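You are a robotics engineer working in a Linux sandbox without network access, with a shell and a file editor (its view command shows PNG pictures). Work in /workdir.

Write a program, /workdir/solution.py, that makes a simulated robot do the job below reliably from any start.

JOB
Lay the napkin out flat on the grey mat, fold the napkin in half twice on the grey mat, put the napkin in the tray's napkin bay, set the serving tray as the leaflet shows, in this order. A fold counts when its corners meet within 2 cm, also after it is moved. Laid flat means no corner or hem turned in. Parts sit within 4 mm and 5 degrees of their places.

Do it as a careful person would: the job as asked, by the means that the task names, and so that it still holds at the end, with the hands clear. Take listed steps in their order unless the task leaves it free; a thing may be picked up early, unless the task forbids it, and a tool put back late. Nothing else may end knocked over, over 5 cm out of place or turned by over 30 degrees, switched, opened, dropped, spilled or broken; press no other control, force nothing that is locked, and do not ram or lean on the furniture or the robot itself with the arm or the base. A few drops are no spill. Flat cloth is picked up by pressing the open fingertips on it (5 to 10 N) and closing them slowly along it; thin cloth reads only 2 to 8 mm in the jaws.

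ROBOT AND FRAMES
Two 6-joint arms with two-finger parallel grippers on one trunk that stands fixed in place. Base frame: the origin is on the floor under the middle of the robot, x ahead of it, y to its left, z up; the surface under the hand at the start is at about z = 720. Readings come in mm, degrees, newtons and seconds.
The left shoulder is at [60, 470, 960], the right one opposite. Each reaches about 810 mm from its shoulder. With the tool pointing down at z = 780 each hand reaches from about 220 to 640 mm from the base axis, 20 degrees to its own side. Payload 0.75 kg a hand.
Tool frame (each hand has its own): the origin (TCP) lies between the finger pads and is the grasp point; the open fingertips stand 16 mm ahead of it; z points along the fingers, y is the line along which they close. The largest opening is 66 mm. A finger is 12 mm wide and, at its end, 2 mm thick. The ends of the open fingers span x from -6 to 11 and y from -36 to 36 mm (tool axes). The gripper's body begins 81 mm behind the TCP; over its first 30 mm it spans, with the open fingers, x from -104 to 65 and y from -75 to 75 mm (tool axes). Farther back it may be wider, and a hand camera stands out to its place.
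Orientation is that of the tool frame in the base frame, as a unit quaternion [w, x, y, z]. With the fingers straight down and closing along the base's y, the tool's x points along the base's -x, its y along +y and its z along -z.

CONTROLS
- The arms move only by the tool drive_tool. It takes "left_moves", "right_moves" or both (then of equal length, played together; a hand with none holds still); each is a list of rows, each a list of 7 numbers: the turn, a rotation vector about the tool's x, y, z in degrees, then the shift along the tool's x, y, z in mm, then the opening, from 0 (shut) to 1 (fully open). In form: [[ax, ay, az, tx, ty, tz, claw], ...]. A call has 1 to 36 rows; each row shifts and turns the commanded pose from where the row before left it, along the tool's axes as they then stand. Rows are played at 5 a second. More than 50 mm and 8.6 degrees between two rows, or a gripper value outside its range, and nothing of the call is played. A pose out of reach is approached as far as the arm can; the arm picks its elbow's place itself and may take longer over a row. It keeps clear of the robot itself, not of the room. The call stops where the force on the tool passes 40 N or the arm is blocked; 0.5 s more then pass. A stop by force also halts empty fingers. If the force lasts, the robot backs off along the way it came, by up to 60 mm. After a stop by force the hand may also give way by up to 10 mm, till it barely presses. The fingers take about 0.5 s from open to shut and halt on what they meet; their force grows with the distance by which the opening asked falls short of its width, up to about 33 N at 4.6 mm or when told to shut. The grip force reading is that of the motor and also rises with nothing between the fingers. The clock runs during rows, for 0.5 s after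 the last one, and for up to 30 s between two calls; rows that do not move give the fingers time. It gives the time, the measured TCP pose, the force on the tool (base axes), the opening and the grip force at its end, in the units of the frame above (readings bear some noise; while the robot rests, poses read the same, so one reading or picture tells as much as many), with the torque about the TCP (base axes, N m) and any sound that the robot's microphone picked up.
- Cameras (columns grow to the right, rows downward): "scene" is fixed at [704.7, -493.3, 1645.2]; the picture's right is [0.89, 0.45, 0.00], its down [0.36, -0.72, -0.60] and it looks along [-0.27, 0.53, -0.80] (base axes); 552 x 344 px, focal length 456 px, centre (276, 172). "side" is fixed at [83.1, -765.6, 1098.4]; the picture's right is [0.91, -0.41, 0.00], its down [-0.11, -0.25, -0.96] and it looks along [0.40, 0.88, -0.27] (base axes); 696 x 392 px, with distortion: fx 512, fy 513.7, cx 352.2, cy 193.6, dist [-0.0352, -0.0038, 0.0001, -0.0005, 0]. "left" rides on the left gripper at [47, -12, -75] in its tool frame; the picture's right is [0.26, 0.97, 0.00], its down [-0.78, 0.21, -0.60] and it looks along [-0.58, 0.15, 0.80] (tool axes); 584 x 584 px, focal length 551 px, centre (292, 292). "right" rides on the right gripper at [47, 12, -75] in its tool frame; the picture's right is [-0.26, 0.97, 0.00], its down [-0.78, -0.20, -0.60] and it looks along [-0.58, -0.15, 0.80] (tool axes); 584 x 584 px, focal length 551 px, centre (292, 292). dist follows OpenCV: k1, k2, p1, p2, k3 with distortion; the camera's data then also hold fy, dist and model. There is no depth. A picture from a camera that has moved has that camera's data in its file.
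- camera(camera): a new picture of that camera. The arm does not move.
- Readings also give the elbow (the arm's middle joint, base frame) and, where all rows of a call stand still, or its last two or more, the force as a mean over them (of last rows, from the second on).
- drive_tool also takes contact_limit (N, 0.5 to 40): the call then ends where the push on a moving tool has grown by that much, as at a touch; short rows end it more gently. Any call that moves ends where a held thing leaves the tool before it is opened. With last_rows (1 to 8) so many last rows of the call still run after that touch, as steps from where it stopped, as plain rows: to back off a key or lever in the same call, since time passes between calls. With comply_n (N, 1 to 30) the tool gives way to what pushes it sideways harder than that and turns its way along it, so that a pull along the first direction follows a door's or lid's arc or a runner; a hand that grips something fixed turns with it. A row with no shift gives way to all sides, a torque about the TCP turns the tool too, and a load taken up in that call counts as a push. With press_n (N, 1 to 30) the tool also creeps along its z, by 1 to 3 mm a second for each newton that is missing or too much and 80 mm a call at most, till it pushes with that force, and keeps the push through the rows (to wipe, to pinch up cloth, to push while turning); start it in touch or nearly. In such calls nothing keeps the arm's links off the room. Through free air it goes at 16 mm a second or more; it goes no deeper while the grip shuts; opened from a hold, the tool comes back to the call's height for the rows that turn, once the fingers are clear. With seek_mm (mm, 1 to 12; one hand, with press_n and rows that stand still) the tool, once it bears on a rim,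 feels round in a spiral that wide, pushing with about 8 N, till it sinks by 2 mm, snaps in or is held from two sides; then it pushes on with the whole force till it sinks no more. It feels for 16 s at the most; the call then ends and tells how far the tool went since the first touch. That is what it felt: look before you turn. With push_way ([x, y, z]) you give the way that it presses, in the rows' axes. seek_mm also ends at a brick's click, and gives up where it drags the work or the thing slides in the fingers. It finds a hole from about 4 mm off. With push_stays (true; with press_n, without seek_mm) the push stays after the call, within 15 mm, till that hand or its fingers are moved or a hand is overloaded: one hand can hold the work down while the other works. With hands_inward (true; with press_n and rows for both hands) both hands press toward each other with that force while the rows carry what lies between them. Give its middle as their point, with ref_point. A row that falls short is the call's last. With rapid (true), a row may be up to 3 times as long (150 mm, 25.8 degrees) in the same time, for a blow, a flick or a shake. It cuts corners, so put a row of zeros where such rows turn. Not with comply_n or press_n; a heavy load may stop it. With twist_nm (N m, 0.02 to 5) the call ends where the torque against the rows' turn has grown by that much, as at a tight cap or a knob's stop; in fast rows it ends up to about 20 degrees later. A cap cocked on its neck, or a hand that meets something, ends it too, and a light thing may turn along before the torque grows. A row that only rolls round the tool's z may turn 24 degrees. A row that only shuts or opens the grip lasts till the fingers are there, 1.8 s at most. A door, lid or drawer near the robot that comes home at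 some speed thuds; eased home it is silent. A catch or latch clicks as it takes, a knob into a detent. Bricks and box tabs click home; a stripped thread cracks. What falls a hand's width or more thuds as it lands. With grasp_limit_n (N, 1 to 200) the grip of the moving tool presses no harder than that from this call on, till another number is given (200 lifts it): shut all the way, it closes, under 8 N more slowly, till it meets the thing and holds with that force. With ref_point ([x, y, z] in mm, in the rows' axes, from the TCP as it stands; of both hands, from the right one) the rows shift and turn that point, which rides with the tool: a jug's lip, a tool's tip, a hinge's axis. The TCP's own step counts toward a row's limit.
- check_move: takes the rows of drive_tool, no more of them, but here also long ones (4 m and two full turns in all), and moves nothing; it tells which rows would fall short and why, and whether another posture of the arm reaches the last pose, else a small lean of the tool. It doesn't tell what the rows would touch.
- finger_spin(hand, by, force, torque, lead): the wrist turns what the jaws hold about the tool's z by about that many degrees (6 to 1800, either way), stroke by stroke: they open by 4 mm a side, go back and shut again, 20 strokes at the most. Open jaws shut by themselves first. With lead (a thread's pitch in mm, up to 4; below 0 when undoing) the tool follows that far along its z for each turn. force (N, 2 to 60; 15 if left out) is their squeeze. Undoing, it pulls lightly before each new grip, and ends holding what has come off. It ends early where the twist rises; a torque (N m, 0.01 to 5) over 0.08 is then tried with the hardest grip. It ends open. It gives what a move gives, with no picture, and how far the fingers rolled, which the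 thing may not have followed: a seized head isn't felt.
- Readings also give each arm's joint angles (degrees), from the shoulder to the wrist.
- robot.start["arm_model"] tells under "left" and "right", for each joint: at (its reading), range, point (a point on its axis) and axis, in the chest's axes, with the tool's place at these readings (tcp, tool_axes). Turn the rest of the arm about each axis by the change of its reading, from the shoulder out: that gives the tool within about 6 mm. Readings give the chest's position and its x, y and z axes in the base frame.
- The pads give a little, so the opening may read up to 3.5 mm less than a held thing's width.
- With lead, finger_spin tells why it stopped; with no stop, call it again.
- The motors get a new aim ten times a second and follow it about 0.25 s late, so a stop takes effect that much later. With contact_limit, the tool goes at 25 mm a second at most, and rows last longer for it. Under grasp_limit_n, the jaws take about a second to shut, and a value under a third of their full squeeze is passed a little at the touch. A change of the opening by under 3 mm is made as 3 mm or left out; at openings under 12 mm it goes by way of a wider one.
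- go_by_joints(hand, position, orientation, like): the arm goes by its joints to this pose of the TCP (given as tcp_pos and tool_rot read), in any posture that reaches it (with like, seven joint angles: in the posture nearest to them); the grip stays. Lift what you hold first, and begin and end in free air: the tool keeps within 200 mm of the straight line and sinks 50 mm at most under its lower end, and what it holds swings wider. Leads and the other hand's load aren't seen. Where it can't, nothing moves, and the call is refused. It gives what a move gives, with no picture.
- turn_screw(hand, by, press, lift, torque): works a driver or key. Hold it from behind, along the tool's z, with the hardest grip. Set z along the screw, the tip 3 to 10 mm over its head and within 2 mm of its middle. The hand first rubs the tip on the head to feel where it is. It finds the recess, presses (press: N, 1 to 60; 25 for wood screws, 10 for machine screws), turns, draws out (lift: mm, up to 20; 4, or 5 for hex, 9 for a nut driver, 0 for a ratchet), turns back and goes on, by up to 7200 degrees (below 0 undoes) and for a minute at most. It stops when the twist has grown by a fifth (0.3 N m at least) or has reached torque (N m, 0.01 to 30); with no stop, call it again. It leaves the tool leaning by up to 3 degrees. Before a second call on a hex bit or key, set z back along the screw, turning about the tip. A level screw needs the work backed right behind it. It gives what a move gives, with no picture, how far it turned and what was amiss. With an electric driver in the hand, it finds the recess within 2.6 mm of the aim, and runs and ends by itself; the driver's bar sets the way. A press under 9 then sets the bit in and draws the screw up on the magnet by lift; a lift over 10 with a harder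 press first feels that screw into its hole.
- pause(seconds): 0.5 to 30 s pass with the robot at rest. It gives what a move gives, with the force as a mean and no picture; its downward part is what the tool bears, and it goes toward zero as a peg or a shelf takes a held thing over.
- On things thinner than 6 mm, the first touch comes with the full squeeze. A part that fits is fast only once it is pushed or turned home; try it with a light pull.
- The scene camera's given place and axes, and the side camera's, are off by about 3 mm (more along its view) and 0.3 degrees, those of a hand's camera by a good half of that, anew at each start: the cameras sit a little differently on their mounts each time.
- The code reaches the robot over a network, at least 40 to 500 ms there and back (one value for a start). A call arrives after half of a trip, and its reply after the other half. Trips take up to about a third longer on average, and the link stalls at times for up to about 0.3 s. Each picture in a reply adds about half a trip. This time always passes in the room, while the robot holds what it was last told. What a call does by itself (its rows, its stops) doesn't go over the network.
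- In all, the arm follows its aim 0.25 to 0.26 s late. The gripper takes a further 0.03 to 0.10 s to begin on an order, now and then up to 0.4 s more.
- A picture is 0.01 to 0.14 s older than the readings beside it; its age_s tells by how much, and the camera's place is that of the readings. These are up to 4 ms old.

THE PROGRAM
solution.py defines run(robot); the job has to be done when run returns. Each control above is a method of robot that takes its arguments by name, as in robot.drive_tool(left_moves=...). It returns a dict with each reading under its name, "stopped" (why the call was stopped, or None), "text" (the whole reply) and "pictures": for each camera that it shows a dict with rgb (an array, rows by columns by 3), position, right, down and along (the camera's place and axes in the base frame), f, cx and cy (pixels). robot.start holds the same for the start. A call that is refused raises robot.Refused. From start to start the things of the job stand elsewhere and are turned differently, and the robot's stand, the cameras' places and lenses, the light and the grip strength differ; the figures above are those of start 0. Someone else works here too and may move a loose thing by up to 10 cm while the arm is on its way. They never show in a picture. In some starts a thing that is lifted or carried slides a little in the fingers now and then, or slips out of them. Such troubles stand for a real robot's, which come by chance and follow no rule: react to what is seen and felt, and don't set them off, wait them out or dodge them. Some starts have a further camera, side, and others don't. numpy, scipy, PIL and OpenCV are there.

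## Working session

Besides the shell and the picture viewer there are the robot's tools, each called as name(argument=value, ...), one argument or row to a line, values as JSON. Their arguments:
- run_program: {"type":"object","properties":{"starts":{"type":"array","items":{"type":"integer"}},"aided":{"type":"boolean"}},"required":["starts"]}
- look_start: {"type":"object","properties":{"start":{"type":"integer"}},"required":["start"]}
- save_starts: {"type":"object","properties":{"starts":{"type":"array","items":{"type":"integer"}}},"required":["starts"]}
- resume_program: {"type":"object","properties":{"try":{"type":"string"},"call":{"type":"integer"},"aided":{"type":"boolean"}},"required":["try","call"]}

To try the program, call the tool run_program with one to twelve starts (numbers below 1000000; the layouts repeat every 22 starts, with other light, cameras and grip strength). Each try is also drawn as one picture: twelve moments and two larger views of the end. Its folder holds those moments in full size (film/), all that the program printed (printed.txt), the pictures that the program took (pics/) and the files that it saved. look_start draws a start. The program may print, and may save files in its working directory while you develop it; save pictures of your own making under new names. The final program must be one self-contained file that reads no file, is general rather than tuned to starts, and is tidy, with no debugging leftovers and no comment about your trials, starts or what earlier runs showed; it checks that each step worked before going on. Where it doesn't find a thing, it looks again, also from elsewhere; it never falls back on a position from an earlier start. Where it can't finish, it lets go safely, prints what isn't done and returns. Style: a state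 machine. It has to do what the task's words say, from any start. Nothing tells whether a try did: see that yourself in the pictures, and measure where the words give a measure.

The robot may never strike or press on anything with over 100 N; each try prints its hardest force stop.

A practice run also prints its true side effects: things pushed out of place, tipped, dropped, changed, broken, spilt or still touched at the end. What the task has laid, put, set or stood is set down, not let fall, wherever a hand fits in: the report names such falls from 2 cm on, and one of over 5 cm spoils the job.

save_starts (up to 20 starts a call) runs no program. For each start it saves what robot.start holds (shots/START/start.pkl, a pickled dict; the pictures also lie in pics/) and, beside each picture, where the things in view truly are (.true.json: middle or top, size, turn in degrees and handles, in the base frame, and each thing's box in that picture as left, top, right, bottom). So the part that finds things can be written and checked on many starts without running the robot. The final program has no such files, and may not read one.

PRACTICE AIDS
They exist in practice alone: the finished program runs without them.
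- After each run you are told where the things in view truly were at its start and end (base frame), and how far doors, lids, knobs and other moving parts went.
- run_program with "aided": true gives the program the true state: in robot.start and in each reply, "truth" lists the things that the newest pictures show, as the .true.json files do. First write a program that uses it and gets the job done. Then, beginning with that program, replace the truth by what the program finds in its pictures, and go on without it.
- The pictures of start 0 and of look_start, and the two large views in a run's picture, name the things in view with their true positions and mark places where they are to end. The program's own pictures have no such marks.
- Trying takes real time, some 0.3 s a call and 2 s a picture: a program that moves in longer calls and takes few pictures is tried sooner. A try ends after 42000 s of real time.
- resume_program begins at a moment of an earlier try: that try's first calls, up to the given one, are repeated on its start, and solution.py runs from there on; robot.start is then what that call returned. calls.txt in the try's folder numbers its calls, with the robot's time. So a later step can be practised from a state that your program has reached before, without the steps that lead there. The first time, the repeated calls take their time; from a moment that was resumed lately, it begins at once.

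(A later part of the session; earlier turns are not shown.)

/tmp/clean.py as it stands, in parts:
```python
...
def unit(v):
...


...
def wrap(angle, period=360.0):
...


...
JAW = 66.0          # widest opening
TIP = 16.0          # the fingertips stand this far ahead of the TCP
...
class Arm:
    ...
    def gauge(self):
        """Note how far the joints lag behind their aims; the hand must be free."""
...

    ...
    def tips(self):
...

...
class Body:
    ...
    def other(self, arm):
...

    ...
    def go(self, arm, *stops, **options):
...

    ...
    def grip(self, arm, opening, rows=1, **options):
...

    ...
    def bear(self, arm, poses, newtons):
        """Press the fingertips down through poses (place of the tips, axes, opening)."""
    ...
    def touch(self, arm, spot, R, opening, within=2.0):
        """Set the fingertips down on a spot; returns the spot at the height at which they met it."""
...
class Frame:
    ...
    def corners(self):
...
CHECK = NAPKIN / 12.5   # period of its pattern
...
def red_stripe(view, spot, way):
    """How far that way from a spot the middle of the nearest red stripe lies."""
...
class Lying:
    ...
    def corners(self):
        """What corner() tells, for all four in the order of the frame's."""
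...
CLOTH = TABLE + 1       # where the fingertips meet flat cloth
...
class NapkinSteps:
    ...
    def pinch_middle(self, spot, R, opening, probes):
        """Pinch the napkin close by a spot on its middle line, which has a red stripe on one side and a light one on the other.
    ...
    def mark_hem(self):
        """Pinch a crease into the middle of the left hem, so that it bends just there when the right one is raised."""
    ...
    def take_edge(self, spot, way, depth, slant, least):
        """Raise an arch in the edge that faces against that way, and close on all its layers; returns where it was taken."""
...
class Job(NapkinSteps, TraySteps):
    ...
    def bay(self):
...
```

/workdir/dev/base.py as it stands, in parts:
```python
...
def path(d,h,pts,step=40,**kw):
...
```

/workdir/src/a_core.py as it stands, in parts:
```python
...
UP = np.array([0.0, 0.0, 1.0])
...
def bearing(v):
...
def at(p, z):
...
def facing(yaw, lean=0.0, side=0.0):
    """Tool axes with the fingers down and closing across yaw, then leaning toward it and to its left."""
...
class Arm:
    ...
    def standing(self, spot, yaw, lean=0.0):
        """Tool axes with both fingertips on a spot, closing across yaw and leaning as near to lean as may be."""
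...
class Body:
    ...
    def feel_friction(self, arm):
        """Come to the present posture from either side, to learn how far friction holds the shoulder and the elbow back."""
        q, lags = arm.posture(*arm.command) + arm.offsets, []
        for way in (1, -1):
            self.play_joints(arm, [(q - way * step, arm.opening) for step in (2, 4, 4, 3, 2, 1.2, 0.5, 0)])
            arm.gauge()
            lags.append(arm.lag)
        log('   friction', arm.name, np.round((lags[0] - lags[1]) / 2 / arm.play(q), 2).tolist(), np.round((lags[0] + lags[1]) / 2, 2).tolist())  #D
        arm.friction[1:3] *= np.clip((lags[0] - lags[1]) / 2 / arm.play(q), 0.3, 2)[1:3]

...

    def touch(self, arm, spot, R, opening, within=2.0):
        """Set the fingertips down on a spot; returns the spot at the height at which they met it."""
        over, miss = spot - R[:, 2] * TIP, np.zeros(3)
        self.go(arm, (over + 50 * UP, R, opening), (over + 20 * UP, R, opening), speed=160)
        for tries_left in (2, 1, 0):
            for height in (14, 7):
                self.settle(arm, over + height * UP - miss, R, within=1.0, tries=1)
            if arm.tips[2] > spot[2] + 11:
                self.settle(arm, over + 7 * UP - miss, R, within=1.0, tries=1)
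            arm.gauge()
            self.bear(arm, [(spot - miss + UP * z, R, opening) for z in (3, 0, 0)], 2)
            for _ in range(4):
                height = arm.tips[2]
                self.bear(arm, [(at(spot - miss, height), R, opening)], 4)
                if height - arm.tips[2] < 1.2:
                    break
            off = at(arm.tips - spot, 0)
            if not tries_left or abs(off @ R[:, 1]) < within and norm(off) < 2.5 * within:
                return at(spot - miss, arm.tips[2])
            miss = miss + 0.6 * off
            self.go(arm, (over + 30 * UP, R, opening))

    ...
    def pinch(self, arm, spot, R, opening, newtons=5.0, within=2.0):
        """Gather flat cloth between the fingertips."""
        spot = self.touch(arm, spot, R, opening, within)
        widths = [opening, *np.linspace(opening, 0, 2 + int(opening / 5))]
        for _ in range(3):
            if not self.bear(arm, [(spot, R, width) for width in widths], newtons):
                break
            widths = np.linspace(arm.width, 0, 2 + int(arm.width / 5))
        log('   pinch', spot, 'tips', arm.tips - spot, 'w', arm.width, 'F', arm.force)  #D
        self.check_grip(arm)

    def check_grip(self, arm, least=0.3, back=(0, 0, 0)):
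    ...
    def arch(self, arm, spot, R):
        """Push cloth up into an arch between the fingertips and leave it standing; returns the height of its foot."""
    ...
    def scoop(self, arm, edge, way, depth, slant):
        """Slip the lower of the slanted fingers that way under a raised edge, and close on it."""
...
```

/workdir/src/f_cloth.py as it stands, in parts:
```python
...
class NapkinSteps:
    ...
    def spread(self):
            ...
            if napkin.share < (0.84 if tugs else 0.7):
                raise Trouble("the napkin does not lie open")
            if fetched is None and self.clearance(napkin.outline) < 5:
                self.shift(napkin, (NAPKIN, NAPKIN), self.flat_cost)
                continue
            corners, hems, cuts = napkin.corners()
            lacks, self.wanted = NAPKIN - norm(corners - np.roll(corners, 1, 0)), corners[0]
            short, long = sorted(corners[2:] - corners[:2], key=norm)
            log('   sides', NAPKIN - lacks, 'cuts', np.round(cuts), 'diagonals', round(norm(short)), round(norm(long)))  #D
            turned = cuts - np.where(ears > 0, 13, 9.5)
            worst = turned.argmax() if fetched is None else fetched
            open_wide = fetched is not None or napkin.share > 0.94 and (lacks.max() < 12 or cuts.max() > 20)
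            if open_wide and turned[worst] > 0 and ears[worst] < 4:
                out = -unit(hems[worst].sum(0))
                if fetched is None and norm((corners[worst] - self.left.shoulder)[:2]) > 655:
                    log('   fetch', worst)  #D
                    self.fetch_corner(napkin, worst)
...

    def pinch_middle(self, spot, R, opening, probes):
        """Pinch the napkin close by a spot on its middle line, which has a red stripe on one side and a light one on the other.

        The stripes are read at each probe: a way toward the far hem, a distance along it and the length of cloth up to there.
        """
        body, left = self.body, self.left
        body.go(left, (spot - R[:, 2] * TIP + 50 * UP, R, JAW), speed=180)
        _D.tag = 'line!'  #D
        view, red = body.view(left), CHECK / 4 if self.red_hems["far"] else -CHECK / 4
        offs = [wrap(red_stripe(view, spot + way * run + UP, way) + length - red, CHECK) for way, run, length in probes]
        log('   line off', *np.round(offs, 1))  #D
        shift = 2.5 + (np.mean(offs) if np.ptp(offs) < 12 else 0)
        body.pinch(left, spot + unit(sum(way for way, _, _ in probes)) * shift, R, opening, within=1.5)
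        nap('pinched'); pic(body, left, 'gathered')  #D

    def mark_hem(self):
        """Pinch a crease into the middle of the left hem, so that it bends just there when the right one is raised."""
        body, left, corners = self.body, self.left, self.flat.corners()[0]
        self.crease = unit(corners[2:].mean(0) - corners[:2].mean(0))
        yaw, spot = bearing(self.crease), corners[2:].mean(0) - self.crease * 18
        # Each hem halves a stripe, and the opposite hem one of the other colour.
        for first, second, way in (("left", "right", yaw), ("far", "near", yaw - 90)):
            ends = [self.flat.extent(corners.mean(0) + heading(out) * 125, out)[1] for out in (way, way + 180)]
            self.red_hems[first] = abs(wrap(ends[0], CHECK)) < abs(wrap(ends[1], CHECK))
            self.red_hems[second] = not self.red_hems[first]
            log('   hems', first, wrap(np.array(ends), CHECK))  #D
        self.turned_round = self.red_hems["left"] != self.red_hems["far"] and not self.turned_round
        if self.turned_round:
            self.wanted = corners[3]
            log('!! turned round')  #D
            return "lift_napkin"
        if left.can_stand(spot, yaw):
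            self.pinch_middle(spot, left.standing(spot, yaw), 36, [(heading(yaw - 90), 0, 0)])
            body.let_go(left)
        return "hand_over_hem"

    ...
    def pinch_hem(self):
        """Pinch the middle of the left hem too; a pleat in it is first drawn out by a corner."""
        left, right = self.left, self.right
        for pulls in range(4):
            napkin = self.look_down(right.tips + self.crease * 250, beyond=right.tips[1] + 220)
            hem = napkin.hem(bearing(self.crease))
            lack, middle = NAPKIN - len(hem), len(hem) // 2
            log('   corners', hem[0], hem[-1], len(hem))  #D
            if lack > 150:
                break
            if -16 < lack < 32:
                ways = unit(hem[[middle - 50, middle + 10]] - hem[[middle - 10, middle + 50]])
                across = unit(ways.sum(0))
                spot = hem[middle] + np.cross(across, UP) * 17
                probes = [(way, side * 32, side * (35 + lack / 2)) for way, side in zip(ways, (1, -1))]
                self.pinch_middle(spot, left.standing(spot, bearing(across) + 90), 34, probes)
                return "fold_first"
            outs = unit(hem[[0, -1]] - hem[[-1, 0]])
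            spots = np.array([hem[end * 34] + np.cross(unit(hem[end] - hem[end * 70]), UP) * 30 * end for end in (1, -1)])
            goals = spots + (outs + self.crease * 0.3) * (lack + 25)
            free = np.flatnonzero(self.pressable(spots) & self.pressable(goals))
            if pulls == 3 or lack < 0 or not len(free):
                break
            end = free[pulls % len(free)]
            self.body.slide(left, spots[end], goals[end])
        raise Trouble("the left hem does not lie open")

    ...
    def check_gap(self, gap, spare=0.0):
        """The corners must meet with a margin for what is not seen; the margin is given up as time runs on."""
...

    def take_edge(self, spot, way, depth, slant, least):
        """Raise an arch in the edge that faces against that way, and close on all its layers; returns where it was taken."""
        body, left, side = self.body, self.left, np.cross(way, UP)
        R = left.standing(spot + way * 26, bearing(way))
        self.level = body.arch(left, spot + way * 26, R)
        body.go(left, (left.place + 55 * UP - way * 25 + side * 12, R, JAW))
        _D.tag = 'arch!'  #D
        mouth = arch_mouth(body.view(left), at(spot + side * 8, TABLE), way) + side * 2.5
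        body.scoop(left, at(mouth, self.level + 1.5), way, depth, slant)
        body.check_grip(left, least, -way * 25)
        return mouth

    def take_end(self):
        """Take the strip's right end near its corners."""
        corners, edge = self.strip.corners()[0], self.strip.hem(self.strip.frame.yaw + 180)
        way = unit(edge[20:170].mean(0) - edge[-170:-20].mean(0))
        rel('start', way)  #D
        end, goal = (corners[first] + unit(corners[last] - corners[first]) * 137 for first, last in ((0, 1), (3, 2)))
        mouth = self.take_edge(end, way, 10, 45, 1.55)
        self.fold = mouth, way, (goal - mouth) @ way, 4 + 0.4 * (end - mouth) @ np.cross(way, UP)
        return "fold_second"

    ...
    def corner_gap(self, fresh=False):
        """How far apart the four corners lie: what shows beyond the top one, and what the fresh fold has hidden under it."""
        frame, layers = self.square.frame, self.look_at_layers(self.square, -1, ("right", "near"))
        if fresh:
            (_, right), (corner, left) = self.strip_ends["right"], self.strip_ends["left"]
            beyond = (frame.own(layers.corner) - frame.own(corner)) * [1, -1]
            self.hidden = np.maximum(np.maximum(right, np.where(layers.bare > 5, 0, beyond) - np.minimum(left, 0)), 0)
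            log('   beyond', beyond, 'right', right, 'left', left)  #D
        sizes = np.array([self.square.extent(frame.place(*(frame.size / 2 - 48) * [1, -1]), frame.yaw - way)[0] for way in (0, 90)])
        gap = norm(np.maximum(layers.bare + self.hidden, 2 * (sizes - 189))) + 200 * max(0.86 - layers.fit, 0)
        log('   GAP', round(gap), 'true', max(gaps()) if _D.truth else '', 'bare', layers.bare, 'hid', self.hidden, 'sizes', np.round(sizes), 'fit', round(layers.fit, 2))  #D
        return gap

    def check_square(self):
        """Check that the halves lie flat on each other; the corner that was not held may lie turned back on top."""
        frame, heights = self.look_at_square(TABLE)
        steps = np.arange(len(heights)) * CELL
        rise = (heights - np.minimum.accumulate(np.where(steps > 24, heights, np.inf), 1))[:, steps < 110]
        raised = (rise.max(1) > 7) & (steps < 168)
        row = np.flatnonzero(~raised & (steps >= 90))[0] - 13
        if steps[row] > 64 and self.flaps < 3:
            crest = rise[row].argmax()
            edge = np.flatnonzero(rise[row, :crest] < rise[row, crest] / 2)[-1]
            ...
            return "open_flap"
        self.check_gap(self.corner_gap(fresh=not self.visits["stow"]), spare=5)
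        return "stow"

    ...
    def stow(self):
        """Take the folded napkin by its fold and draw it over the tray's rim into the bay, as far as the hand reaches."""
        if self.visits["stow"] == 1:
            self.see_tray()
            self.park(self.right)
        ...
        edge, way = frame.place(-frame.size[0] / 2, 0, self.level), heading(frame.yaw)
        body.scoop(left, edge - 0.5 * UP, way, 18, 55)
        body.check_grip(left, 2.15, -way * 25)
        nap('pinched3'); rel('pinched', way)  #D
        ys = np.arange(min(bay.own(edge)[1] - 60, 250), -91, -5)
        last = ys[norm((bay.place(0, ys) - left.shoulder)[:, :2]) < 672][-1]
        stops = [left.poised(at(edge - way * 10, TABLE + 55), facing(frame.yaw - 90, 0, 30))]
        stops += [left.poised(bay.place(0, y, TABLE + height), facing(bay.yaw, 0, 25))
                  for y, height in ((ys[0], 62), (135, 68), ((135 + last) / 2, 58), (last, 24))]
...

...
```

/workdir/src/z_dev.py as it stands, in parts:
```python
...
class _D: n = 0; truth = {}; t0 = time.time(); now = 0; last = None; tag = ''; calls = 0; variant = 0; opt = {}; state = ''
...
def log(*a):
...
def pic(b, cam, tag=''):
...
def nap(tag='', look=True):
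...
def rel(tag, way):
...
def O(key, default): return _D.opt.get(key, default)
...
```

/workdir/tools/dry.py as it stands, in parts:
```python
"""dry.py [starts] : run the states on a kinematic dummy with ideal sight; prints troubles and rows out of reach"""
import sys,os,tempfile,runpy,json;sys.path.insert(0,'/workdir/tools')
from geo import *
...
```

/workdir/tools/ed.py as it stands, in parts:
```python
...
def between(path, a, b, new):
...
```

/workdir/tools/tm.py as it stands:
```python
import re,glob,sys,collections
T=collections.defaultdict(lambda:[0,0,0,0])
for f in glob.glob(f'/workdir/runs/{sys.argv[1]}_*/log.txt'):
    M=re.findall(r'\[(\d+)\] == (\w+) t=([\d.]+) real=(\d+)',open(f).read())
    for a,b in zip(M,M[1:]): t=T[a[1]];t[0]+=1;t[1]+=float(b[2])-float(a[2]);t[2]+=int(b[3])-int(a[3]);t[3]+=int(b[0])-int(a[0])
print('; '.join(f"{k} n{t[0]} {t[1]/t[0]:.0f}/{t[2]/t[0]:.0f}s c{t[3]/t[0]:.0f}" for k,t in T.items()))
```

View /workdir/view/m.png

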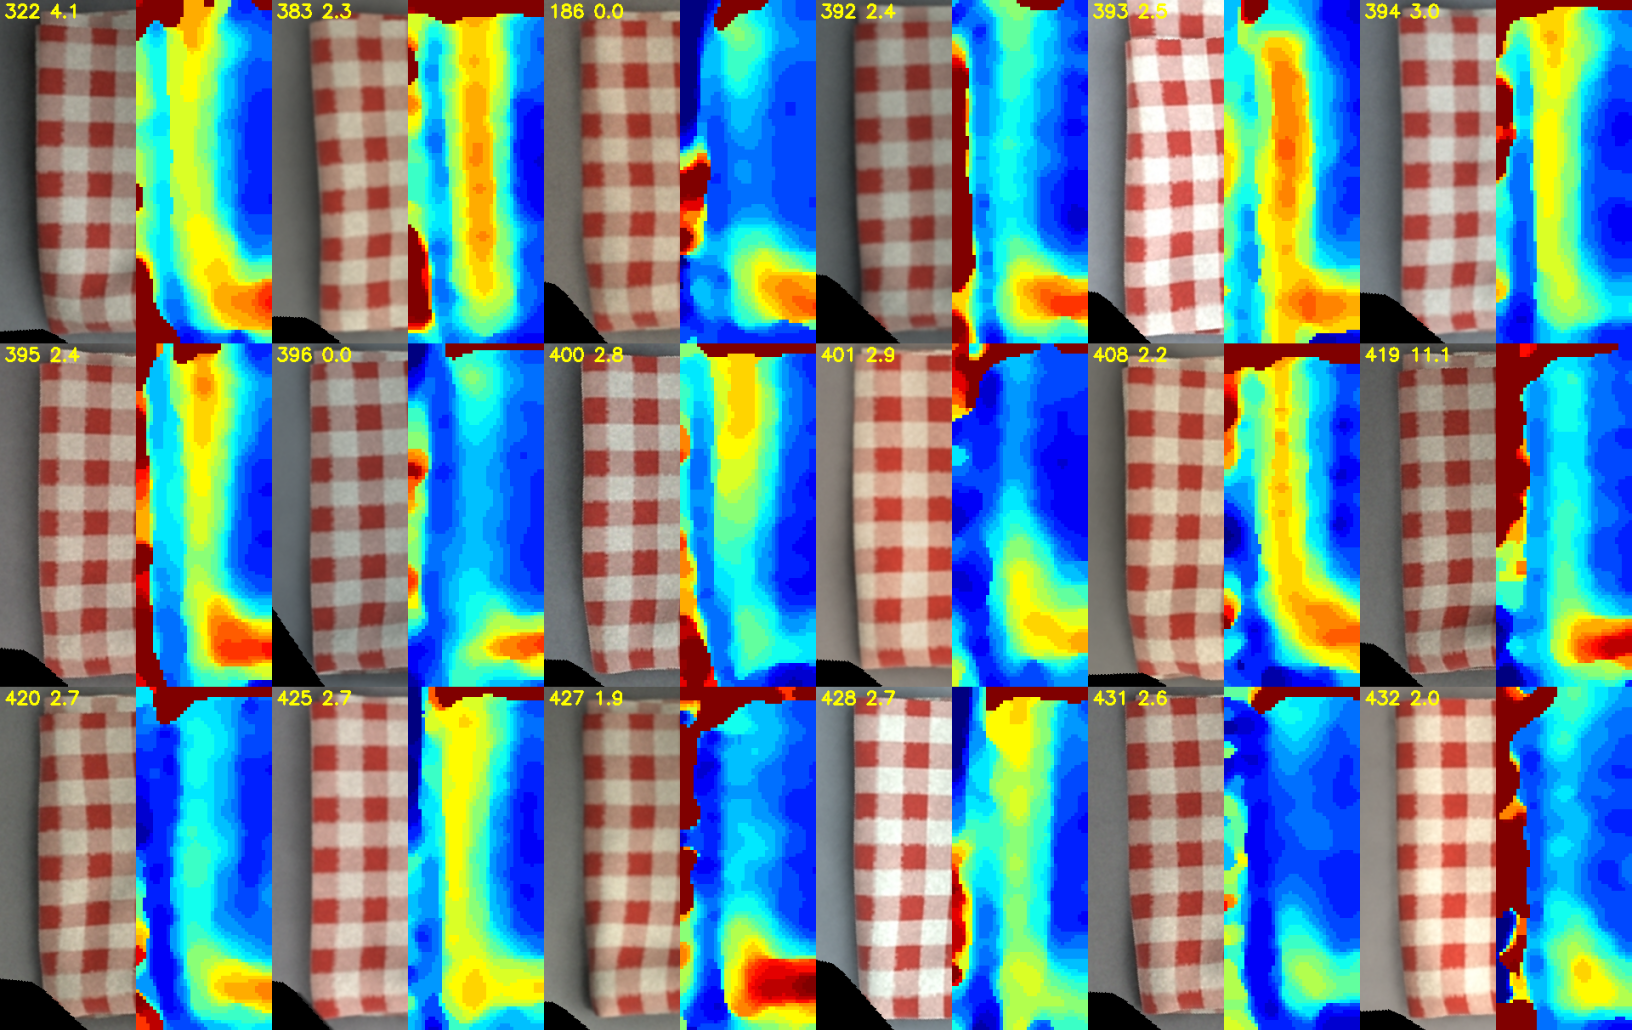

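```bash
cd /workdir; cp -r src src_221; grep -n "def poised" -A14 src/a_core.py; grep -n "def standing" -A12 src/a_core.py; grep -n "^def facing" -A6 src/a_core.py
python3 - <<'E'
import sys;sys.path.insert(0,'/workdir/tools'); from ed import *
sub(F,'''        body.scoop(left, edge - 0.5 * UP, way, 18, 55)
        body.check_grip(left, 2.15, -way * 25)
        nap('pinched3'); rel('pinched', way)  #D
''','''        how, att = O('grip', 'scoop'), (0, 0, 25)
        if how == 'scoop':
            body.scoop(left, edge - 0.5 * UP, way, 18, 55)
            body.check_grip(left, 2.15, -way * 25)
        elif how == 'arch':
            self.take_edge(at(edge, CLOTH), way, 14, 50, 1.5, O('in', 12))
        elif how == 'along':
            spot, att = at(edge + way * O('in', 8), CLOTH + 2), (-90, 0, 0)
            body.pinch(left, spot, left.standing(spot, frame.yaw - 180), O('open', 44), O('N', 10))
        elif how == 'edge':
            spot = at(edge + way * O('in', 11), CLOTH + 1)
            body.pinch(left, spot, left.standing(spot, frame.yaw - 90), O('open', 40), O('N', 10))
        nap('pinched3'); rel('pinched', way); pic(body, left, 'gripped')  #D
''')
sub(F,"facing(frame.yaw - 90, 0, 30))]","facing(frame.yaw - 90 + att[0], *att[1:]))]")
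sub(F,"facing(bay.yaw, 0, 25))","facing(bay.yaw + att[0], *att[1:]))")
sub(F,"def take_edge(self, spot, way, depth, slant, least):","def take_edge(self, spot, way, depth, slant, least, inward=26):")
sub(F,"R = left.standing(spot + way * 26, bearing(way))","R = left.standing(spot + way * inward, bearing(way))")
sub(F,"body.arch(left, spot + way * 26, R)","body.arch(left, spot + way * inward, R)")
sub(F,'''        if self.visits["stow"] == 1:
''','''        if self.visits["stow"] == O('see', 1):
''')
E
sh mk.sh main; python3 tools/q.py - "[(221,s,'stow',0,o) for s in (432,427) for o in ({'grip':'along'},{'grip':'edge'},{'grip':'arch'})]" "{'real':1500,'until':'find_parts','check_bay':99,'see':0}"
```

```text
275:    def poised(self, spot, R, opening=None):
276-        """A stop with the fingertips on a spot, leaning away from R as little as the reach demands."""
277-        out = np.cross(heading(self.azimuth(spot)), UP)
278-        for lean in sorted(range(-30, 61, 2), key=abs):
279-            axes = turn(out * lean) @ R
280-            if self.reaches(spot - axes[:, 2] * TIP, axes, 1.5):
281-                return spot - axes[:, 2] * TIP, axes, opening
282-        raise Trouble(f"the {self.name} hand cannot reach {np.round(spot)}")
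283-
284-    def standing(self, spot, yaw, lean=0.0):
285-        """Tool axes with both fingertips on a spot, closing across yaw and leaning as near to lean as may be."""
286-        for change in sorted(range(-44, 45, 2), key=abs):
287-            R = facing(yaw, lean + change)
288-            if all(self.reaches(spot - R[:, 2] * TIP + rise * UP, R, spare) for rise, spare in ((-24, 0), (0, 1.5), (50, 1.5))):
289-                return R
284:    def standing(self, spot, yaw, lean=0.0):
285-        """Tool axes with both fingertips on a spot, closing across yaw and leaning as near to lean as may be."""
286-        for change in sorted(range(-44, 45, 2), key=abs):
287-            R = facing(yaw, lean + change)
288-            if all(self.reaches(spot - R[:, 2] * TIP + rise * UP, R, spare) for rise, spare in ((-24, 0), (0, 1.5), (50, 1.5))):
289-                return R
290-        raise Trouble(f"the {self.name} hand cannot stand at {np.round(spot)}")
291-
292-    def can_stand(self, spot, yaw):
293-        try:
294-            return self.standing(spot, yaw) is not None
295-        except Trouble:
296-            return False
--
298:    def standing_yaw(self, spot, yaw):
299-        """The yaw nearest to that one, or to its opposite, at which the hand can stand on a spot."""
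300-        yaws = [self.handy(spot, yaw, most) for most in (90, 60, 45, 30, 20, 10, 0)]
301-        return next((yaw for yaw in yaws if self.can_stand(spot, yaw)), yaws[-1])
302-
303-    def pointing(self, p, yaw, lean, opening=None):
304-        """A stop with the fingers as near to that yaw and lean as the reach allows."""
305-        ways = [(way, change) for way in np.linspace(yaw, self.azimuth(p), 6) for change in range(-30, 22, 3)]
306-        for way, change in sorted(ways, key=lambda option: abs(option[0] - yaw) + abs(option[1])):
307-            if self.reaches(p, facing(way, lean + change)):
308-                return p, facing(way, lean + change), opening
309-        raise Trouble(f"the {self.name} hand cannot reach {np.round(p)}")
310-
77:def facing(yaw, lean=0.0, side=0.0):
78-    """Tool axes with the fingers down and closing across yaw, then leaning toward it and to its left."""
79-    return turn(0, 0, yaw) @ turn(side, -lean, 0) @ FINGERS_DOWN
80-
81-
82-class Arm:
83-    """Kinematics of one arm, with the offsets between its motors and its links."""
221_start432 360
221_start432 360
221_start432 360
221_start427 339
221_start427 339
221_start427 339
```

resume_program(
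  try="221_start432",
  call=360,
  aided=true,
)

```text
start 432: the program ran to its end; ended at 666 s after 22 calls; force stops 0; side effects: none; picture: runs/222_start432/film.png
truly, at the start (base frame, mm): napkin middle [415.0, 73.0, 747.0], its own corners [[334.0, 179.0, 727.0], [352.0, 7.0, 727.0], [408.0, 63.0, 797.0], [513.0, 160.0, 727.0]], 21% lying open; grey mat top [568.0, 420.0, 720.0], turned -90.0 degrees; tray's napkin bay top [404.0, 81.0, 726.0], turned -95.0 degrees; serving tray middle [444.0, 77.0, 730.0], turned -95.0 degrees; oil cruet middle [549.0, -239.0, 767.0], turned 122.0 degrees; yellow stopper middle [370.0, -236.0, 733.0], turned -101.0 degrees; salt pot middle [639.0, -277.0, 743.0], turned -172.0 degrees; blue lid middle [523.0, -317.0, 732.0], turned 49.0 degrees; oregano pot middle [389.0, -354.0, 743.0], turned 141.0 degrees; green lid middle [445.0, -207.0, 732.0], turned -121.0 degrees; pepper pot middle [307.0, -213.0, 743.0], turned -80.0 degrees; black lid middle [313.0, -288.0, 732.0], turned -73.0 degrees; olive oil tin middle [362.0, -475.0, 740.0], turned 0.0 degrees
truly, at the end (base frame, mm): napkin middle [414.0, 77.0, 730.0], its own corners [[503.0, 170.0, 727.0], [504.0, 163.0, 727.0], [516.0, 135.0, 731.0], [502.0, 172.0, 727.0]], 25% lying open; grey mat top [568.0, 420.0, 720.0], turned -90.0 degrees; tray's napkin bay top [405.0, 81.0, 726.0], turned -95.0 degrees; serving tray middle [444.0, 77.0, 730.0], turned -95.0 degrees; oil cruet middle [549.0, -239.0, 767.0], turned 122.0 degrees; yellow stopper middle [370.0, -236.0, 733.0], turned -101.0 degrees; salt pot middle [639.0, -277.0, 743.0], turned -172.0 degrees; blue lid middle [523.0, -317.0, 732.0], turned 49.0 degrees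; oregano pot middle [389.0, -354.0, 743.0], turned 141.0 degrees; green lid middle [445.0, -207.0, 732.0], turned -121.0 degrees; pepper pot middle [307.0, -213.0, 743.0], turned -80.0 degrees; black lid middle [313.0, -288.0, 732.0], turned -73.0 degrees; olive oil tin middle [362.0, -475.0, 740.0], turned 0.0 degrees; tray leaflet middle [800.0, -107.0, 853.0], turned -90.0 degrees; caper jar middle [493.0, -475.0, 753.0], turned -90.0 degrees
truly, parts that move: brown carton left bottom flap turns from 90 (shut) to 0 (open) degrees: 0 at the start, 0 to 0 on the way, 0 at the end; brown carton left wall turns from 90 (shut) to 0 (open) degrees: 2 at the start, 2 to 2 on the way, 2 at the end
```

resume_program(
  try="221_start432",
  call=360,
  aided=true,
)

```text
start 432: the program ran to its end; ended at 762 s after 81 calls; force stops 0; side effects: none; picture: runs/223_start432/film.png
truly, at the start (base frame, mm): napkin middle [415.0, 73.0, 747.0], its own corners [[334.0, 179.0, 727.0], [352.0, 7.0, 727.0], [408.0, 63.0, 797.0], [513.0, 160.0, 727.0]], 21% lying open; grey mat top [568.0, 420.0, 720.0], turned -90.0 degrees; tray's napkin bay top [404.0, 81.0, 726.0], turned -95.0 degrees; serving tray middle [444.0, 77.0, 730.0], turned -95.0 degrees; oil cruet middle [549.0, -239.0, 767.0], turned 122.0 degrees; yellow stopper middle [370.0, -236.0, 733.0], turned -101.0 degrees; salt pot middle [639.0, -277.0, 743.0], turned -172.0 degrees; blue lid middle [523.0, -317.0, 732.0], turned 49.0 degrees; oregano pot middle [389.0, -354.0, 743.0], turned 141.0 degrees; green lid middle [445.0, -207.0, 732.0], turned -121.0 degrees; pepper pot middle [307.0, -213.0, 743.0], turned -80.0 degrees; black lid middle [313.0, -288.0, 732.0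], turned -73.0 degrees; olive oil tin middle [362.0, -475.0, 740.0], turned 0.0 degrees
truly, at the end (base frame, mm): napkin middle [406.0, 80.0, 729.0], its own corners [[485.0, 183.0, 727.0], [488.0, 180.0, 727.0], [501.0, 145.0, 732.0], [482.0, 184.0, 728.0]], 27% lying open; grey mat top [568.0, 420.0, 720.0], turned -90.0 degrees; tray's napkin bay top [405.0, 81.0, 726.0], turned -95.0 degrees; serving tray middle [444.0, 77.0, 730.0], turned -95.0 degrees; oil cruet middle [549.0, -239.0, 767.0], turned 122.0 degrees; yellow stopper middle [370.0, -236.0, 733.0], turned -101.0 degrees; salt pot middle [639.0, -277.0, 743.0], turned -172.0 degrees; blue lid middle [523.0, -317.0, 732.0], turned 49.0 degrees; oregano pot middle [389.0, -354.0, 743.0], turned 141.0 degrees; green lid middle [445.0, -207.0, 732.0], turned -121.0 degrees; pepper pot middle [307.0, -213.0, 743.0], turned -80.0 degrees; black lid middle [313.0, -288.0, 732.0], turned -73.0 degrees; olive oil tin middle [362.0, -475.0, 740.0], turned 0.0 degrees; caper jar middle [493.0, -475.0, 753.0], turned -90.0 degrees; tray leaflet middle [800.0, -107.0, 853.0], turned -90.0 degrees
truly, parts that move: brown carton left bottom flap turns from 90 (shut) to 0 (open) degrees: 0 at the start, 0 to 0 on the way, 0 at the end; brown carton left wall turns from 90 (shut) to 0 (open) degrees: 2 at the start, 2 to 2 on the way, 2 at the end
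640 s, stow: stopped in row 5 (left hand): the held thing left the tool; the commanded pose is now the measured one
```

resume_program(
  try="221_start432",
  call=360,
  aided=true,
)

```text
start 432: the program ran to its end; ended at 675 s after 33 calls; force stops 0; side effects: none; picture: runs/224_start432/film.png
truly, at the start (base frame, mm): napkin middle [415.0, 73.0, 747.0], its own corners [[334.0, 179.0, 727.0], [352.0, 7.0, 727.0], [408.0, 63.0, 797.0], [513.0, 160.0, 727.0]], 21% lying open; grey mat top [568.0, 420.0, 720.0], turned -90.0 degrees; tray's napkin bay top [404.0, 81.0, 726.0], turned -95.0 degrees; serving tray middle [444.0, 77.0, 730.0], turned -95.0 degrees; oil cruet middle [549.0, -239.0, 767.0], turned 122.0 degrees; yellow stopper middle [370.0, -236.0, 733.0], turned -101.0 degrees; salt pot middle [639.0, -277.0, 743.0], turned -172.0 degrees; blue lid middle [523.0, -317.0, 732.0], turned 49.0 degrees; oregano pot middle [389.0, -354.0, 743.0], turned 141.0 degrees; green lid middle [445.0, -207.0, 732.0], turned -121.0 degrees; pepper pot middle [307.0, -213.0, 743.0], turned -80.0 degrees; black lid middle [313.0, -288.0, 732.0], turned -73.0 degrees; olive oil tin middle [362.0, -475.0, 740.0], turned 0.0 degrees
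truly, at the end (base frame, mm): napkin middle [417.0, 68.0, 730.0], its own corners [[515.0, 150.0, 727.0], [517.0, 144.0, 727.0], [513.0, 139.0, 732.0], [513.0, 152.0, 727.0]], 25% lying open; grey mat top [568.0, 420.0, 720.0], turned -90.0 degrees; tray's napkin bay top [405.0, 81.0, 726.0], turned -95.0 degrees; serving tray middle [444.0, 77.0, 730.0], turned -95.0 degrees; oil cruet middle [549.0, -239.0, 767.0], turned 122.0 degrees; yellow stopper middle [370.0, -236.0, 733.0], turned -101.0 degrees; salt pot middle [639.0, -277.0, 743.0], turned -172.0 degrees; blue lid middle [523.0, -317.0, 732.0], turned 49.0 degrees; oregano pot middle [389.0, -354.0, 743.0], turned 141.0 degrees; green lid middle [445.0, -207.0, 732.0], turned -121.0 degrees; pepper pot middle [307.0, -213.0, 743.0], turned -80.0 degrees; black lid middle [313.0, -288.0, 732.0], turned -73.0 degrees; olive oil tin middle [362.0, -475.0, 740.0], turned 0.0 degrees; tray leaflet middle [800.0, -107.0, 853.0], turned -90.0 degrees; caper jar middle [493.0, -475.0, 753.0], turned -90.0 degrees
```

```bash
cd /workdir; for d in runs/22[2-4]_*; do grep -hE "options|rel |pinch |scoop w|!!|GAP|margin" $d/log.txt | sed 's/.*grip/grip/' | cut -c1-150; done
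```

```text
grip': 'along'}
[366]    pinch [446. 469. 724.] tips [-0.3 -0.1 -0.6] w 8.8 F [ 1.   0.2 12.4]
[367]    rel pinched (crease,way,up) [[0, 5, -2], [2, 0, -2], [0, -10, 4], [-2, 6, 0]]
[380]    rel end (crease,way,up) [[-3, 10, -1], [-2, 3, -1], [10, -25, 3], [-4, 12, -1]]
[380]    bay margin 10 [11.2 -3.5] 5
[382]    GAP 31 true 39 bare [ 2. 28.] hid [10.  0.] sizes [182. 197.] fit 0.86
grip': 'edge'}
[366]    pinch [446.  472.  723.1] tips [-1.4  1.9  0.3] w 2.6 F [-0.9  1.8 17.8]
[367]    rel pinched (crease,way,up) [[0, 3, -1], [2, -3, -1], [0, -4, 4], [-2, 4, -1]]
[370] !! stow stopped in row 5 (left hand): the held thing left the tool; the commanded pose is now the measured one
[382]    rel end (crease,way,up) [[0, 3, -2], [2, -2, -2], [0, -4, 4], [-2, 3, 0]]
[384]    GAP 17 true 9 bare [7. 1.] hid [10.  0.] sizes [190. 182.] fit 0.97
[391]    pinch [439.5 463.6 723.2] tips [3.1 1.6 0.2] w 2.9 F [-2.2 -0.8 10.7]
[392]    rel pinched (crease,way,up) [[0, 6, -2], [2, 0, -2], [0, -12, 4], [-2, 7, 0]]
[405]    rel end (crease,way,up) [[-4, 10, -1], [-1, 7, -1], [13, -29, 3], [-7, 11, 0]]
[405]    bay margin -1 [-11.9   7.5] 5
[422]    rel end (crease,way,up) [[-4, 10, -2], [-1, 7, -2], [12, -28, 4], [-7, 11, 0]]
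[422]    bay margin 2 [-6.3  2. ] 5
[439]    rel end (crease,way,up) [[-4, 10, -2], [-1, 7, -2], [12, -28, 4], [-7, 11, 0]]
[439]    bay margin 4 [-4.2  0.1] 5
[441]    GAP 82 true 43 bare [ 7. 30.] hid [10.  0.] sizes [202. 196.] fit 0.65
grip': 'arch'}
[377]    scoop w 2.2
[378]    rel pinched (crease,way,up) [[0, 4, -2], [2, -2, -2], [-1, -6, 4], [-2, 4, 0]]
[391]    rel end (crease,way,up) [[0, 4, -1], [3, -2, -1], [-1, -7, 4], [-2, 6, -1]]
[391]    bay margin 12 [  7.7 -14.3] -1
[393]    GAP 20 true 13 bare [10.  1.] hid [10.  0.] sizes [190. 185.] fit 0.97
```

```bash
cd /workdir; python3 - <<'E'
import sys;sys.path.insert(0,'/workdir/tools'); from ed import *
between(F,"        how, att = O('grip'","        nap('pinched3')",'''        if self.loop > 5 and self.visits["stow"] == 1:
            body.scoop(left, edge - 0.5 * UP, way, 18, 55)
            body.check_grip(left, 2.15, -way * 25)
        else:
            self.take_edge(at(edge, CLOTH), way, 12, 14, 50, 1.9)
''')
sub(F,"facing(frame.yaw - 90 + att[0], *att[1:]))]","facing(frame.yaw - 90, 0, 30))]")
sub(F,"facing(bay.yaw + att[0], *att[1:]))","facing(bay.yaw, 0, 25))")
sub(F,"def take_edge(self, spot, way, depth, slant, least, inward=26):","def take_edge(self, spot, way, inward, depth, slant, least):")
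sub(F,"self.take_edge(end, way, 10, 45, 1.55)","self.take_edge(end, way, 26, 10, 45, 1.55)")
sub(F,"== O('see', 1):","== 1:")
sub(F,'''        self.check_gap(self.corner_gap(fresh''','''        self.loop = np.median(heights[42:52, 3:7]) - np.median(heights[42:52, 24:34])
        log('   loop', self.loop)  #D
        self.check_gap(self.corner_gap(fresh''')
E
sed -n '/def stow/,/def check_bay/p' src/f_cloth.py | head -16; cd tools; python3 tm.py 221; python3 seq.py 221 | cut -c1-900
```

```text
    def stow(self):
        """Take the folded napkin by its fold and draw it over the tray's rim into the bay, as far as the hand reaches."""
        if self.visits["stow"] == 1:
            self.see_tray()
            self.park(self.right)
        body, left, frame, bay = self.body, self.left, self.square.frame, self.bay
        edge, way = frame.place(-frame.size[0] / 2, 0, self.level), heading(frame.yaw)
        if self.loop > 5 and self.visits["stow"] == 1:
            body.scoop(left, edge - 0.5 * UP, way, 18, 55)
            body.check_grip(left, 2.15, -way * 25)
        else:
            self.take_edge(at(edge, CLOTH), way, 12, 14, 50, 1.9)
        nap('pinched3'); rel('pinched', way); pic(body, left, 'gripped')  #D
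        ys = np.arange(min(bay.own(edge)[1] - 60, 250), -91, -5)
        last = ys[norm((bay.place(0, ys) - left.shoulder)[:, :2]) < 672][-1]
        stops = [left.poised(at(edge - way * 10, TABLE + 55), facing(frame.yaw - 90, 0, 30))]
survey n12 55/86s c29; lift_napkin n29 27/78s c13; take_hem n93 12/41s c7; hang_up n48 18/64s c10; pass_tip n47 19/66s c10; lay_double n36 20/78s c6; take_neighbour n34 16/64s c8; lay_flat n18 26/96s c12; spread n20 130/210s c86; mark_hem n14 24/59s c15; hand_over_hem n13 41/99s c26; pinch_hem n12 28/99s c18; fold_first n11 29/119s c13; settle_strip n15 21/38s c13; check_strip n15 15/12s c7; take_end n15 30/67s c18; fold_second n13 11/53s c8; check_square n24 13/14s c9; open_flap n11 21/54s c12; stow n10 36/73s c20; check_bay n10 20/27s c12; recover n48 7/12s c3; find_napkin n1 18/16s c12
419 S [29]LhDNFsmOo1evt2cfcWB! [344]LhphphphphDNhD
420 S [29]LhDN!hphDN!hphDN!hphDNFsmOo1evt2cfcWB! [549]L
421 S [29]LhDNFs! [271]LhphphDNFs! [513]LhphphphphDN!
424 S [29]LhDNFsmOo1evt2!evt2!evt2cf!cf!cf!c! [453]LhDN!hphDNhphphDN!h
425 S [29]LhDNFsm!smOo1evt2cfcWBBB! [424]Lhp!hph! [490]LhphphDNFs
427 S [29]Lh!hDNFsmOo1evt!evt2cfcW!cW!cWB! [425]LhphphphphphphDNFs
428 S [29]LhphphDNFsmOo1evt2cfcWB! [344]LhDNFsmOo1evt2
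429 S [29]LhDNFs! [339]Lhphph!h!hDNhphphDN!hphDNFs
431 S [29]LhDN!hphDNFsmOo1evt2cfcWB! [405]LhphphDN!hphDN!hp
432 S [29]LhDNFsmOo1evt2cfcW!cWBB! [439]Lh! [457]L!? [486]Lh! [505]LhphphDN!hphD
434 S [29]LhDNFsmO!smOo1evt!evt2c! [362]LhphphDNFsmOo
435 S [29]Lh!h!hDN!hphDN!hphDNFsmOo1evt2cfc! [427]Lhphph
```

```bash
cd /workdir; grep -h "   corners \[" runs/{218,219,220,221}_*/log.txt | awk '{print 372-$NF}' | sort -n | tr '\n' ' '; echo; grep -h "!!" runs/{219,220,221}_*/log.txt | sed 's/^\[[0-9]*\] //; s/[0-9]\+/N/g' | cut -c1-90 | sort | uniq -c | sort -rn
```

```text
-14 -13 -12 -10 -8 -8 -8 -7 -7 -6 -6 -6 -6 -6 -6 -5 -5 -5 -3 -3 -3 -3 -2 -2 -2 -2 0 0 1 1 1 1 1 1 2 3 4 5 5 5 7 7 10 13 13 14 15 18 19 19 19 36 53 53 55 58 61 61 75 86 
     14 !! take_neighbour no neighbouring corner lies bare
     11 !! check_bay the corners have shifted on the way to the bay
      8 !! take_hem the fingers missed the hanging napkin
      8 !! spread the napkin does not lie flat
      8 !! pass_tip the napkin is not seen hanging from the hand
      7 !! take_neighbour two corners were pinched together
      7 !! check_bay the corners of the fold lie N mm apart
      6 !! stow the fingers did not get hold of the cloth
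      6 !! open_flap the fingers did not get hold of the cloth
      5 !! check_square the corners of the second fold do not meet
      4 !! take_end the fingers did not get hold of the cloth
      4 !! spread the napkin does not lie open
      3 !! take_hem the napkin slipped from the hand
      3 !! lift_napkin the fingers did not get hold of the cloth
      3 !! check_square the corners of the fold lie N mm apart
      2 !! take_hem stopped in row N (left hand): the held thing left the tool; the commanded pose
      2 !! spread the fingers did not get hold of the cloth
      2 !! lift_napkin stopped in row N (left hand): the held thing left the tool; the commanded p
      2 !! fold_second only one layer of the strip was taken
      2 !! check_strip the corners of the first fold do not meet
      1 !! turned round
      1 !! pass_tip too often
      1 !! pass_tip the fingers missed the hanging napkin
      1 !! mark_hem the fingers did not get hold of the cloth
      1 !! lift_napkin the left hand cannot stand at [ N. -N.  N.]
      1 !! lay_double the napkin slipped from a hand
      1 !! lay_double stopped in row N (left hand): the held thing left the tool; the commanded po
      1 !! hand_over_hem the fingers did not get hold of the cloth
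      1 !! check_square an arm did not get where it was sent
```

```bash
cd /workdir; python3 - <<'E'
import sys;sys.path.insert(0,'/workdir/tools'); from ed import *
sub(A,'''    def touch(self, arm, spot, R, opening, within=2.0):
        """Set the fingertips down on a spot; returns the spot at the height at which they met it."""
        over, miss = spot - R[:, 2] * TIP, np.zeros(3)
        self.go(arm, (over + 50 * UP, R, opening), (over + 20 * UP, R, opening), speed=160)
''','''    def touch(self, arm, spot, R, opening, within=2.0, straddle=0.0):
        """Set the fingertips down on a spot, coming at least that far apart; returns the spot at the height at which they met it."""
        over, miss, wide = spot - R[:, 2] * TIP, np.zeros(3), max(opening, straddle)
        self.go(arm, (over + 50 * UP, R, wide), (over + 20 * UP, R, wide), speed=160)
''')
sub(A,'''            arm.gauge()
            self.bear(arm, [(spot - miss + UP * z''','''            if wide > opening:
                self.grip(arm, opening, 2)
            arm.gauge()
            self.bear(arm, [(spot - miss + UP * z''')
sub(A,"self.go(arm, (over + 30 * UP, R, opening))","self.go(arm, (over + 30 * UP, R, opening), (over + 28 * UP, R, wide))")
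sub(A,'''spot = self.touch(arm, spot, R, opening, within)
        widths''','''spot = self.touch(arm, spot, R, opening, within, straddle=34)
        widths''')
between(F,"    def pinch_middle(","    def mark_hem(",'''    def pinch_middle(self, spot, R, cloth, probes):
        """Pinch so much cloth close by a spot on the middle line, which has a red stripe on one side and a light one on the other.

        The stripes are read at each probe: a way toward the far hem, a distance along it and about the length of cloth up to there.
        """
        body, left = self.body, self.left
        body.go(left, (spot - R[:, 2] * TIP + 50 * UP, R, JAW), speed=180)
        _D.tag = 'line!'  #D
        view, red = body.view(left), CHECK / 4 if self.red_hems["far"] else -CHECK / 4
        lines = [run - length + wrap(red_stripe(view, spot + way * run + UP, way) + length - red, CHECK) for way, run, length in probes]
        ridge = lines[-1] - lines[0]
        log('   line', round(np.mean(lines), 1), 'ridge', round(ridge, 1))  #D
        spot = at(spot + unit(sum(way for way, _, _ in probes)) * (np.mean(lines) + 2), self.level)
        body.pinch(left, spot, R, max(cloth - ridge + (CHECK if ridge > 26 else 0), 14), within=1.5)
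        self.level = left.tips[2]
        nap('pinched'); pic(body, left, 'gathered')  #D

''')
sub(F,'''        self.crease = unit(corners[2:].mean(0) - corners[:2].mean(0))
''','''        self.crease, self.level = unit(corners[2:].mean(0) - corners[:2].mean(0)), CLOTH
''')
sub(F,"side * (35 + lack / 2))","side * (39 + 0.35 * lack))")
sub(F,"bearing(across) + 90), 34, probes)","bearing(across) + 90), 38, probes)")
sub(F,"np.maximum(np.maximum(right, np.where","np.maximum(np.maximum(right - [6, 0], np.where")
E
for s in 421 429 425 427; do echo "#### $s"; awk '/== spread/{p=1} /== (mark_hem|recover|lift)/{p=0} p' runs/221_start$s/log.txt | grep -E "== |sides|ear [0-9]|fetch|pull|shift|!!" | sed -E 's/ +/ /g; s/shift .*/shift/; s/pull \[[^]]*\]/pull/; s/\.[0-9]? / /g; s/^\[[0-9]+\] //; s/diagonals/d/' | tr '\n' '|' | cut -c1-2200; echo; done
```

```text
#### 421
== spread t=151 real=433|shift|sides [367 372 380 377 ] cuts [ 4 25 5 16.] d 519 538|fetch 1|shift|sides [371 373 375 377.8] cuts [ 5 24 12 14.] d 519 540|ear 1 1|shift|sides [372 376 378 373.9] cuts [ 5 11 5 15.] d 524 537|ear 3 1|sides [370 376 378 371.5] cuts [ 5 12 5 15.] d 521 537|ear 3 2|sides [361 380 380 369.5] cuts [ 5 12 7 16.] d 518 536|ear 3 3|sides [359 381 379 368.3] cuts [ 5 12 6 17.] d 517 536|pull [ 60 -52 0 ]|shift|sides [390 377 379 382.4] cuts [15 11 6 16.] d 535 547|ear 0 1|sides [374 371 379 382.2] cuts [ 6 12 6 16.] d 532 534|ear 3 4|sides [332 380 381 352.1] cuts [ 5 12 5 14.] d 498 522|pull [ 65 -46 0 ]|shift|sides [371 372 380 375.6] cuts [ 5 10 7 13.] d 527 534|!! spread the napkin does not lie flat|== spread t=639 real=1498|shift|sides [367 373 379 379.] cuts [ 3 17 5 25.] d 521 538|ear 3 1|sides [368 372 379 370.4] cuts [ 3 17 5 16.] d 516 537|fetch 1|shift|sides [375 376 375 385.3] cuts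 [11 17 4 19.] d 530 540|ear 1 1|shift|sides [377 374 377 381.7] cuts [ 4 17 5 20.] d 528 540|ear 3 2|sides [344 381 378 353.1] cuts [13 17 5 30.] d 497 532|ear 3 3|sides [353 381 379 357.3] cuts [13 15 5 21.] d 507 533|ear 3 4|shift|sides [369 377 379 374.8] cuts [ 5 16 5 18.] d 522 539|!! spread the napkin does not lie flat|

#### 429
== spread t=153 real=437|shift|shift|shift|shift|shift|shift|shift|shift|shift|shift|shift|shift|shift|sides [375 369 384 378.1] cuts [ 4 12 8 13.] d 525 541|ear 3 1|sides [374 370 386 376.8] cuts [ 3 13 10 11.] d 524 542|fetch 1|shift|sides [378 374 372 374.9] cuts [ 5 6 6 10.] d 521 540|shift|sides [375 375 377 374.3] cuts [4 6 9 9.] d 522 541|pull [-21 45 0 ]|pull [ 21 -45 0 ]|!! spread the napkin does not lie flat|== spread t=957 real=2506|shift|sides [368 374 386 341.7] cuts [ 6 17 8 12.] d 503 536|pull [ 30 -74 0 ]|shift|shift|sides [371 373 376 353.4] cuts [ 6 10 9 16.] d 506 536|pull [ 35 -71 0 ]|shift|sides [372 370 376 375.7] cuts [ 7 10 8 12.] d 522 535|ear 3 1|sides [371 371 376 372 ] cuts [ 7 10 8 6.] d 519 535|fetch 1|shift|sides [374 372 374 375.1] cuts [12 9 8 8.] d 524 534|shift|sides [369 376 377 375.7] cuts [ 6 10 8 6.] d 523 536|fetch 1|shift|sides [374 372 373 375.9] cuts [10 9 8 7.] d 525 534|shift| self.shift(napkin, (NAPKIN, NAPKIN), self.flat_cost)| File "solution.py", line 1494, in shift|== end t=1148 real=2804|

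#### 425
== spread t=164 real=442|shift|shift|sides [375 370 371 371.7] cuts [6 6 7 8.] d 519 535|pull [-23 44 0 ]|pull [ 23 -44 0 ]|sides [374 374 376 371.3] cuts [4 6 7 4.] d 524 534|pull [-24 43 0 ]|pull [ 24 -43 0 ]|sides [374 373 375 372.5] cuts [3 7 7 4.] d 523 534|== spread t=295 real=667|sides [377 375 375 353.6] cuts [4 6 6 4.] d 516 531|pull [-23 43 0 ]|pull [ 23 -43 0 ]|shift|sides [377 374 373 373.1] cuts [5 7 5 4.] d 525 534|== spread t=1062 real=2735|shift|shift|sides [374 369 371 377.6] cuts [7 8 8 6.] d 520 535|pull [-23 44 0 ]| self.pull(napkin, way)| File "solution.py", line 1506, in pull|== end t=1110 real=2802|

#### 427
== spread t=186 real=480|shift|shift|sides [375 363 375 372.5] cuts [ 8 9 13 7.] d 520 531|fetch 2|shift|sides [381 360 376 376.3] cuts [5 9 7 7.] d 526 531|shift|sides [376 367 374 375.4] cuts [4 9 7 5.] d 524 532|== spread t=1114 real=2794|shift| self.shift(napkin, (NAPKIN, NAPKIN), self.flat_cost)| File "solution.py", line 1494, in shift|== end t=1125 real=2803|
```

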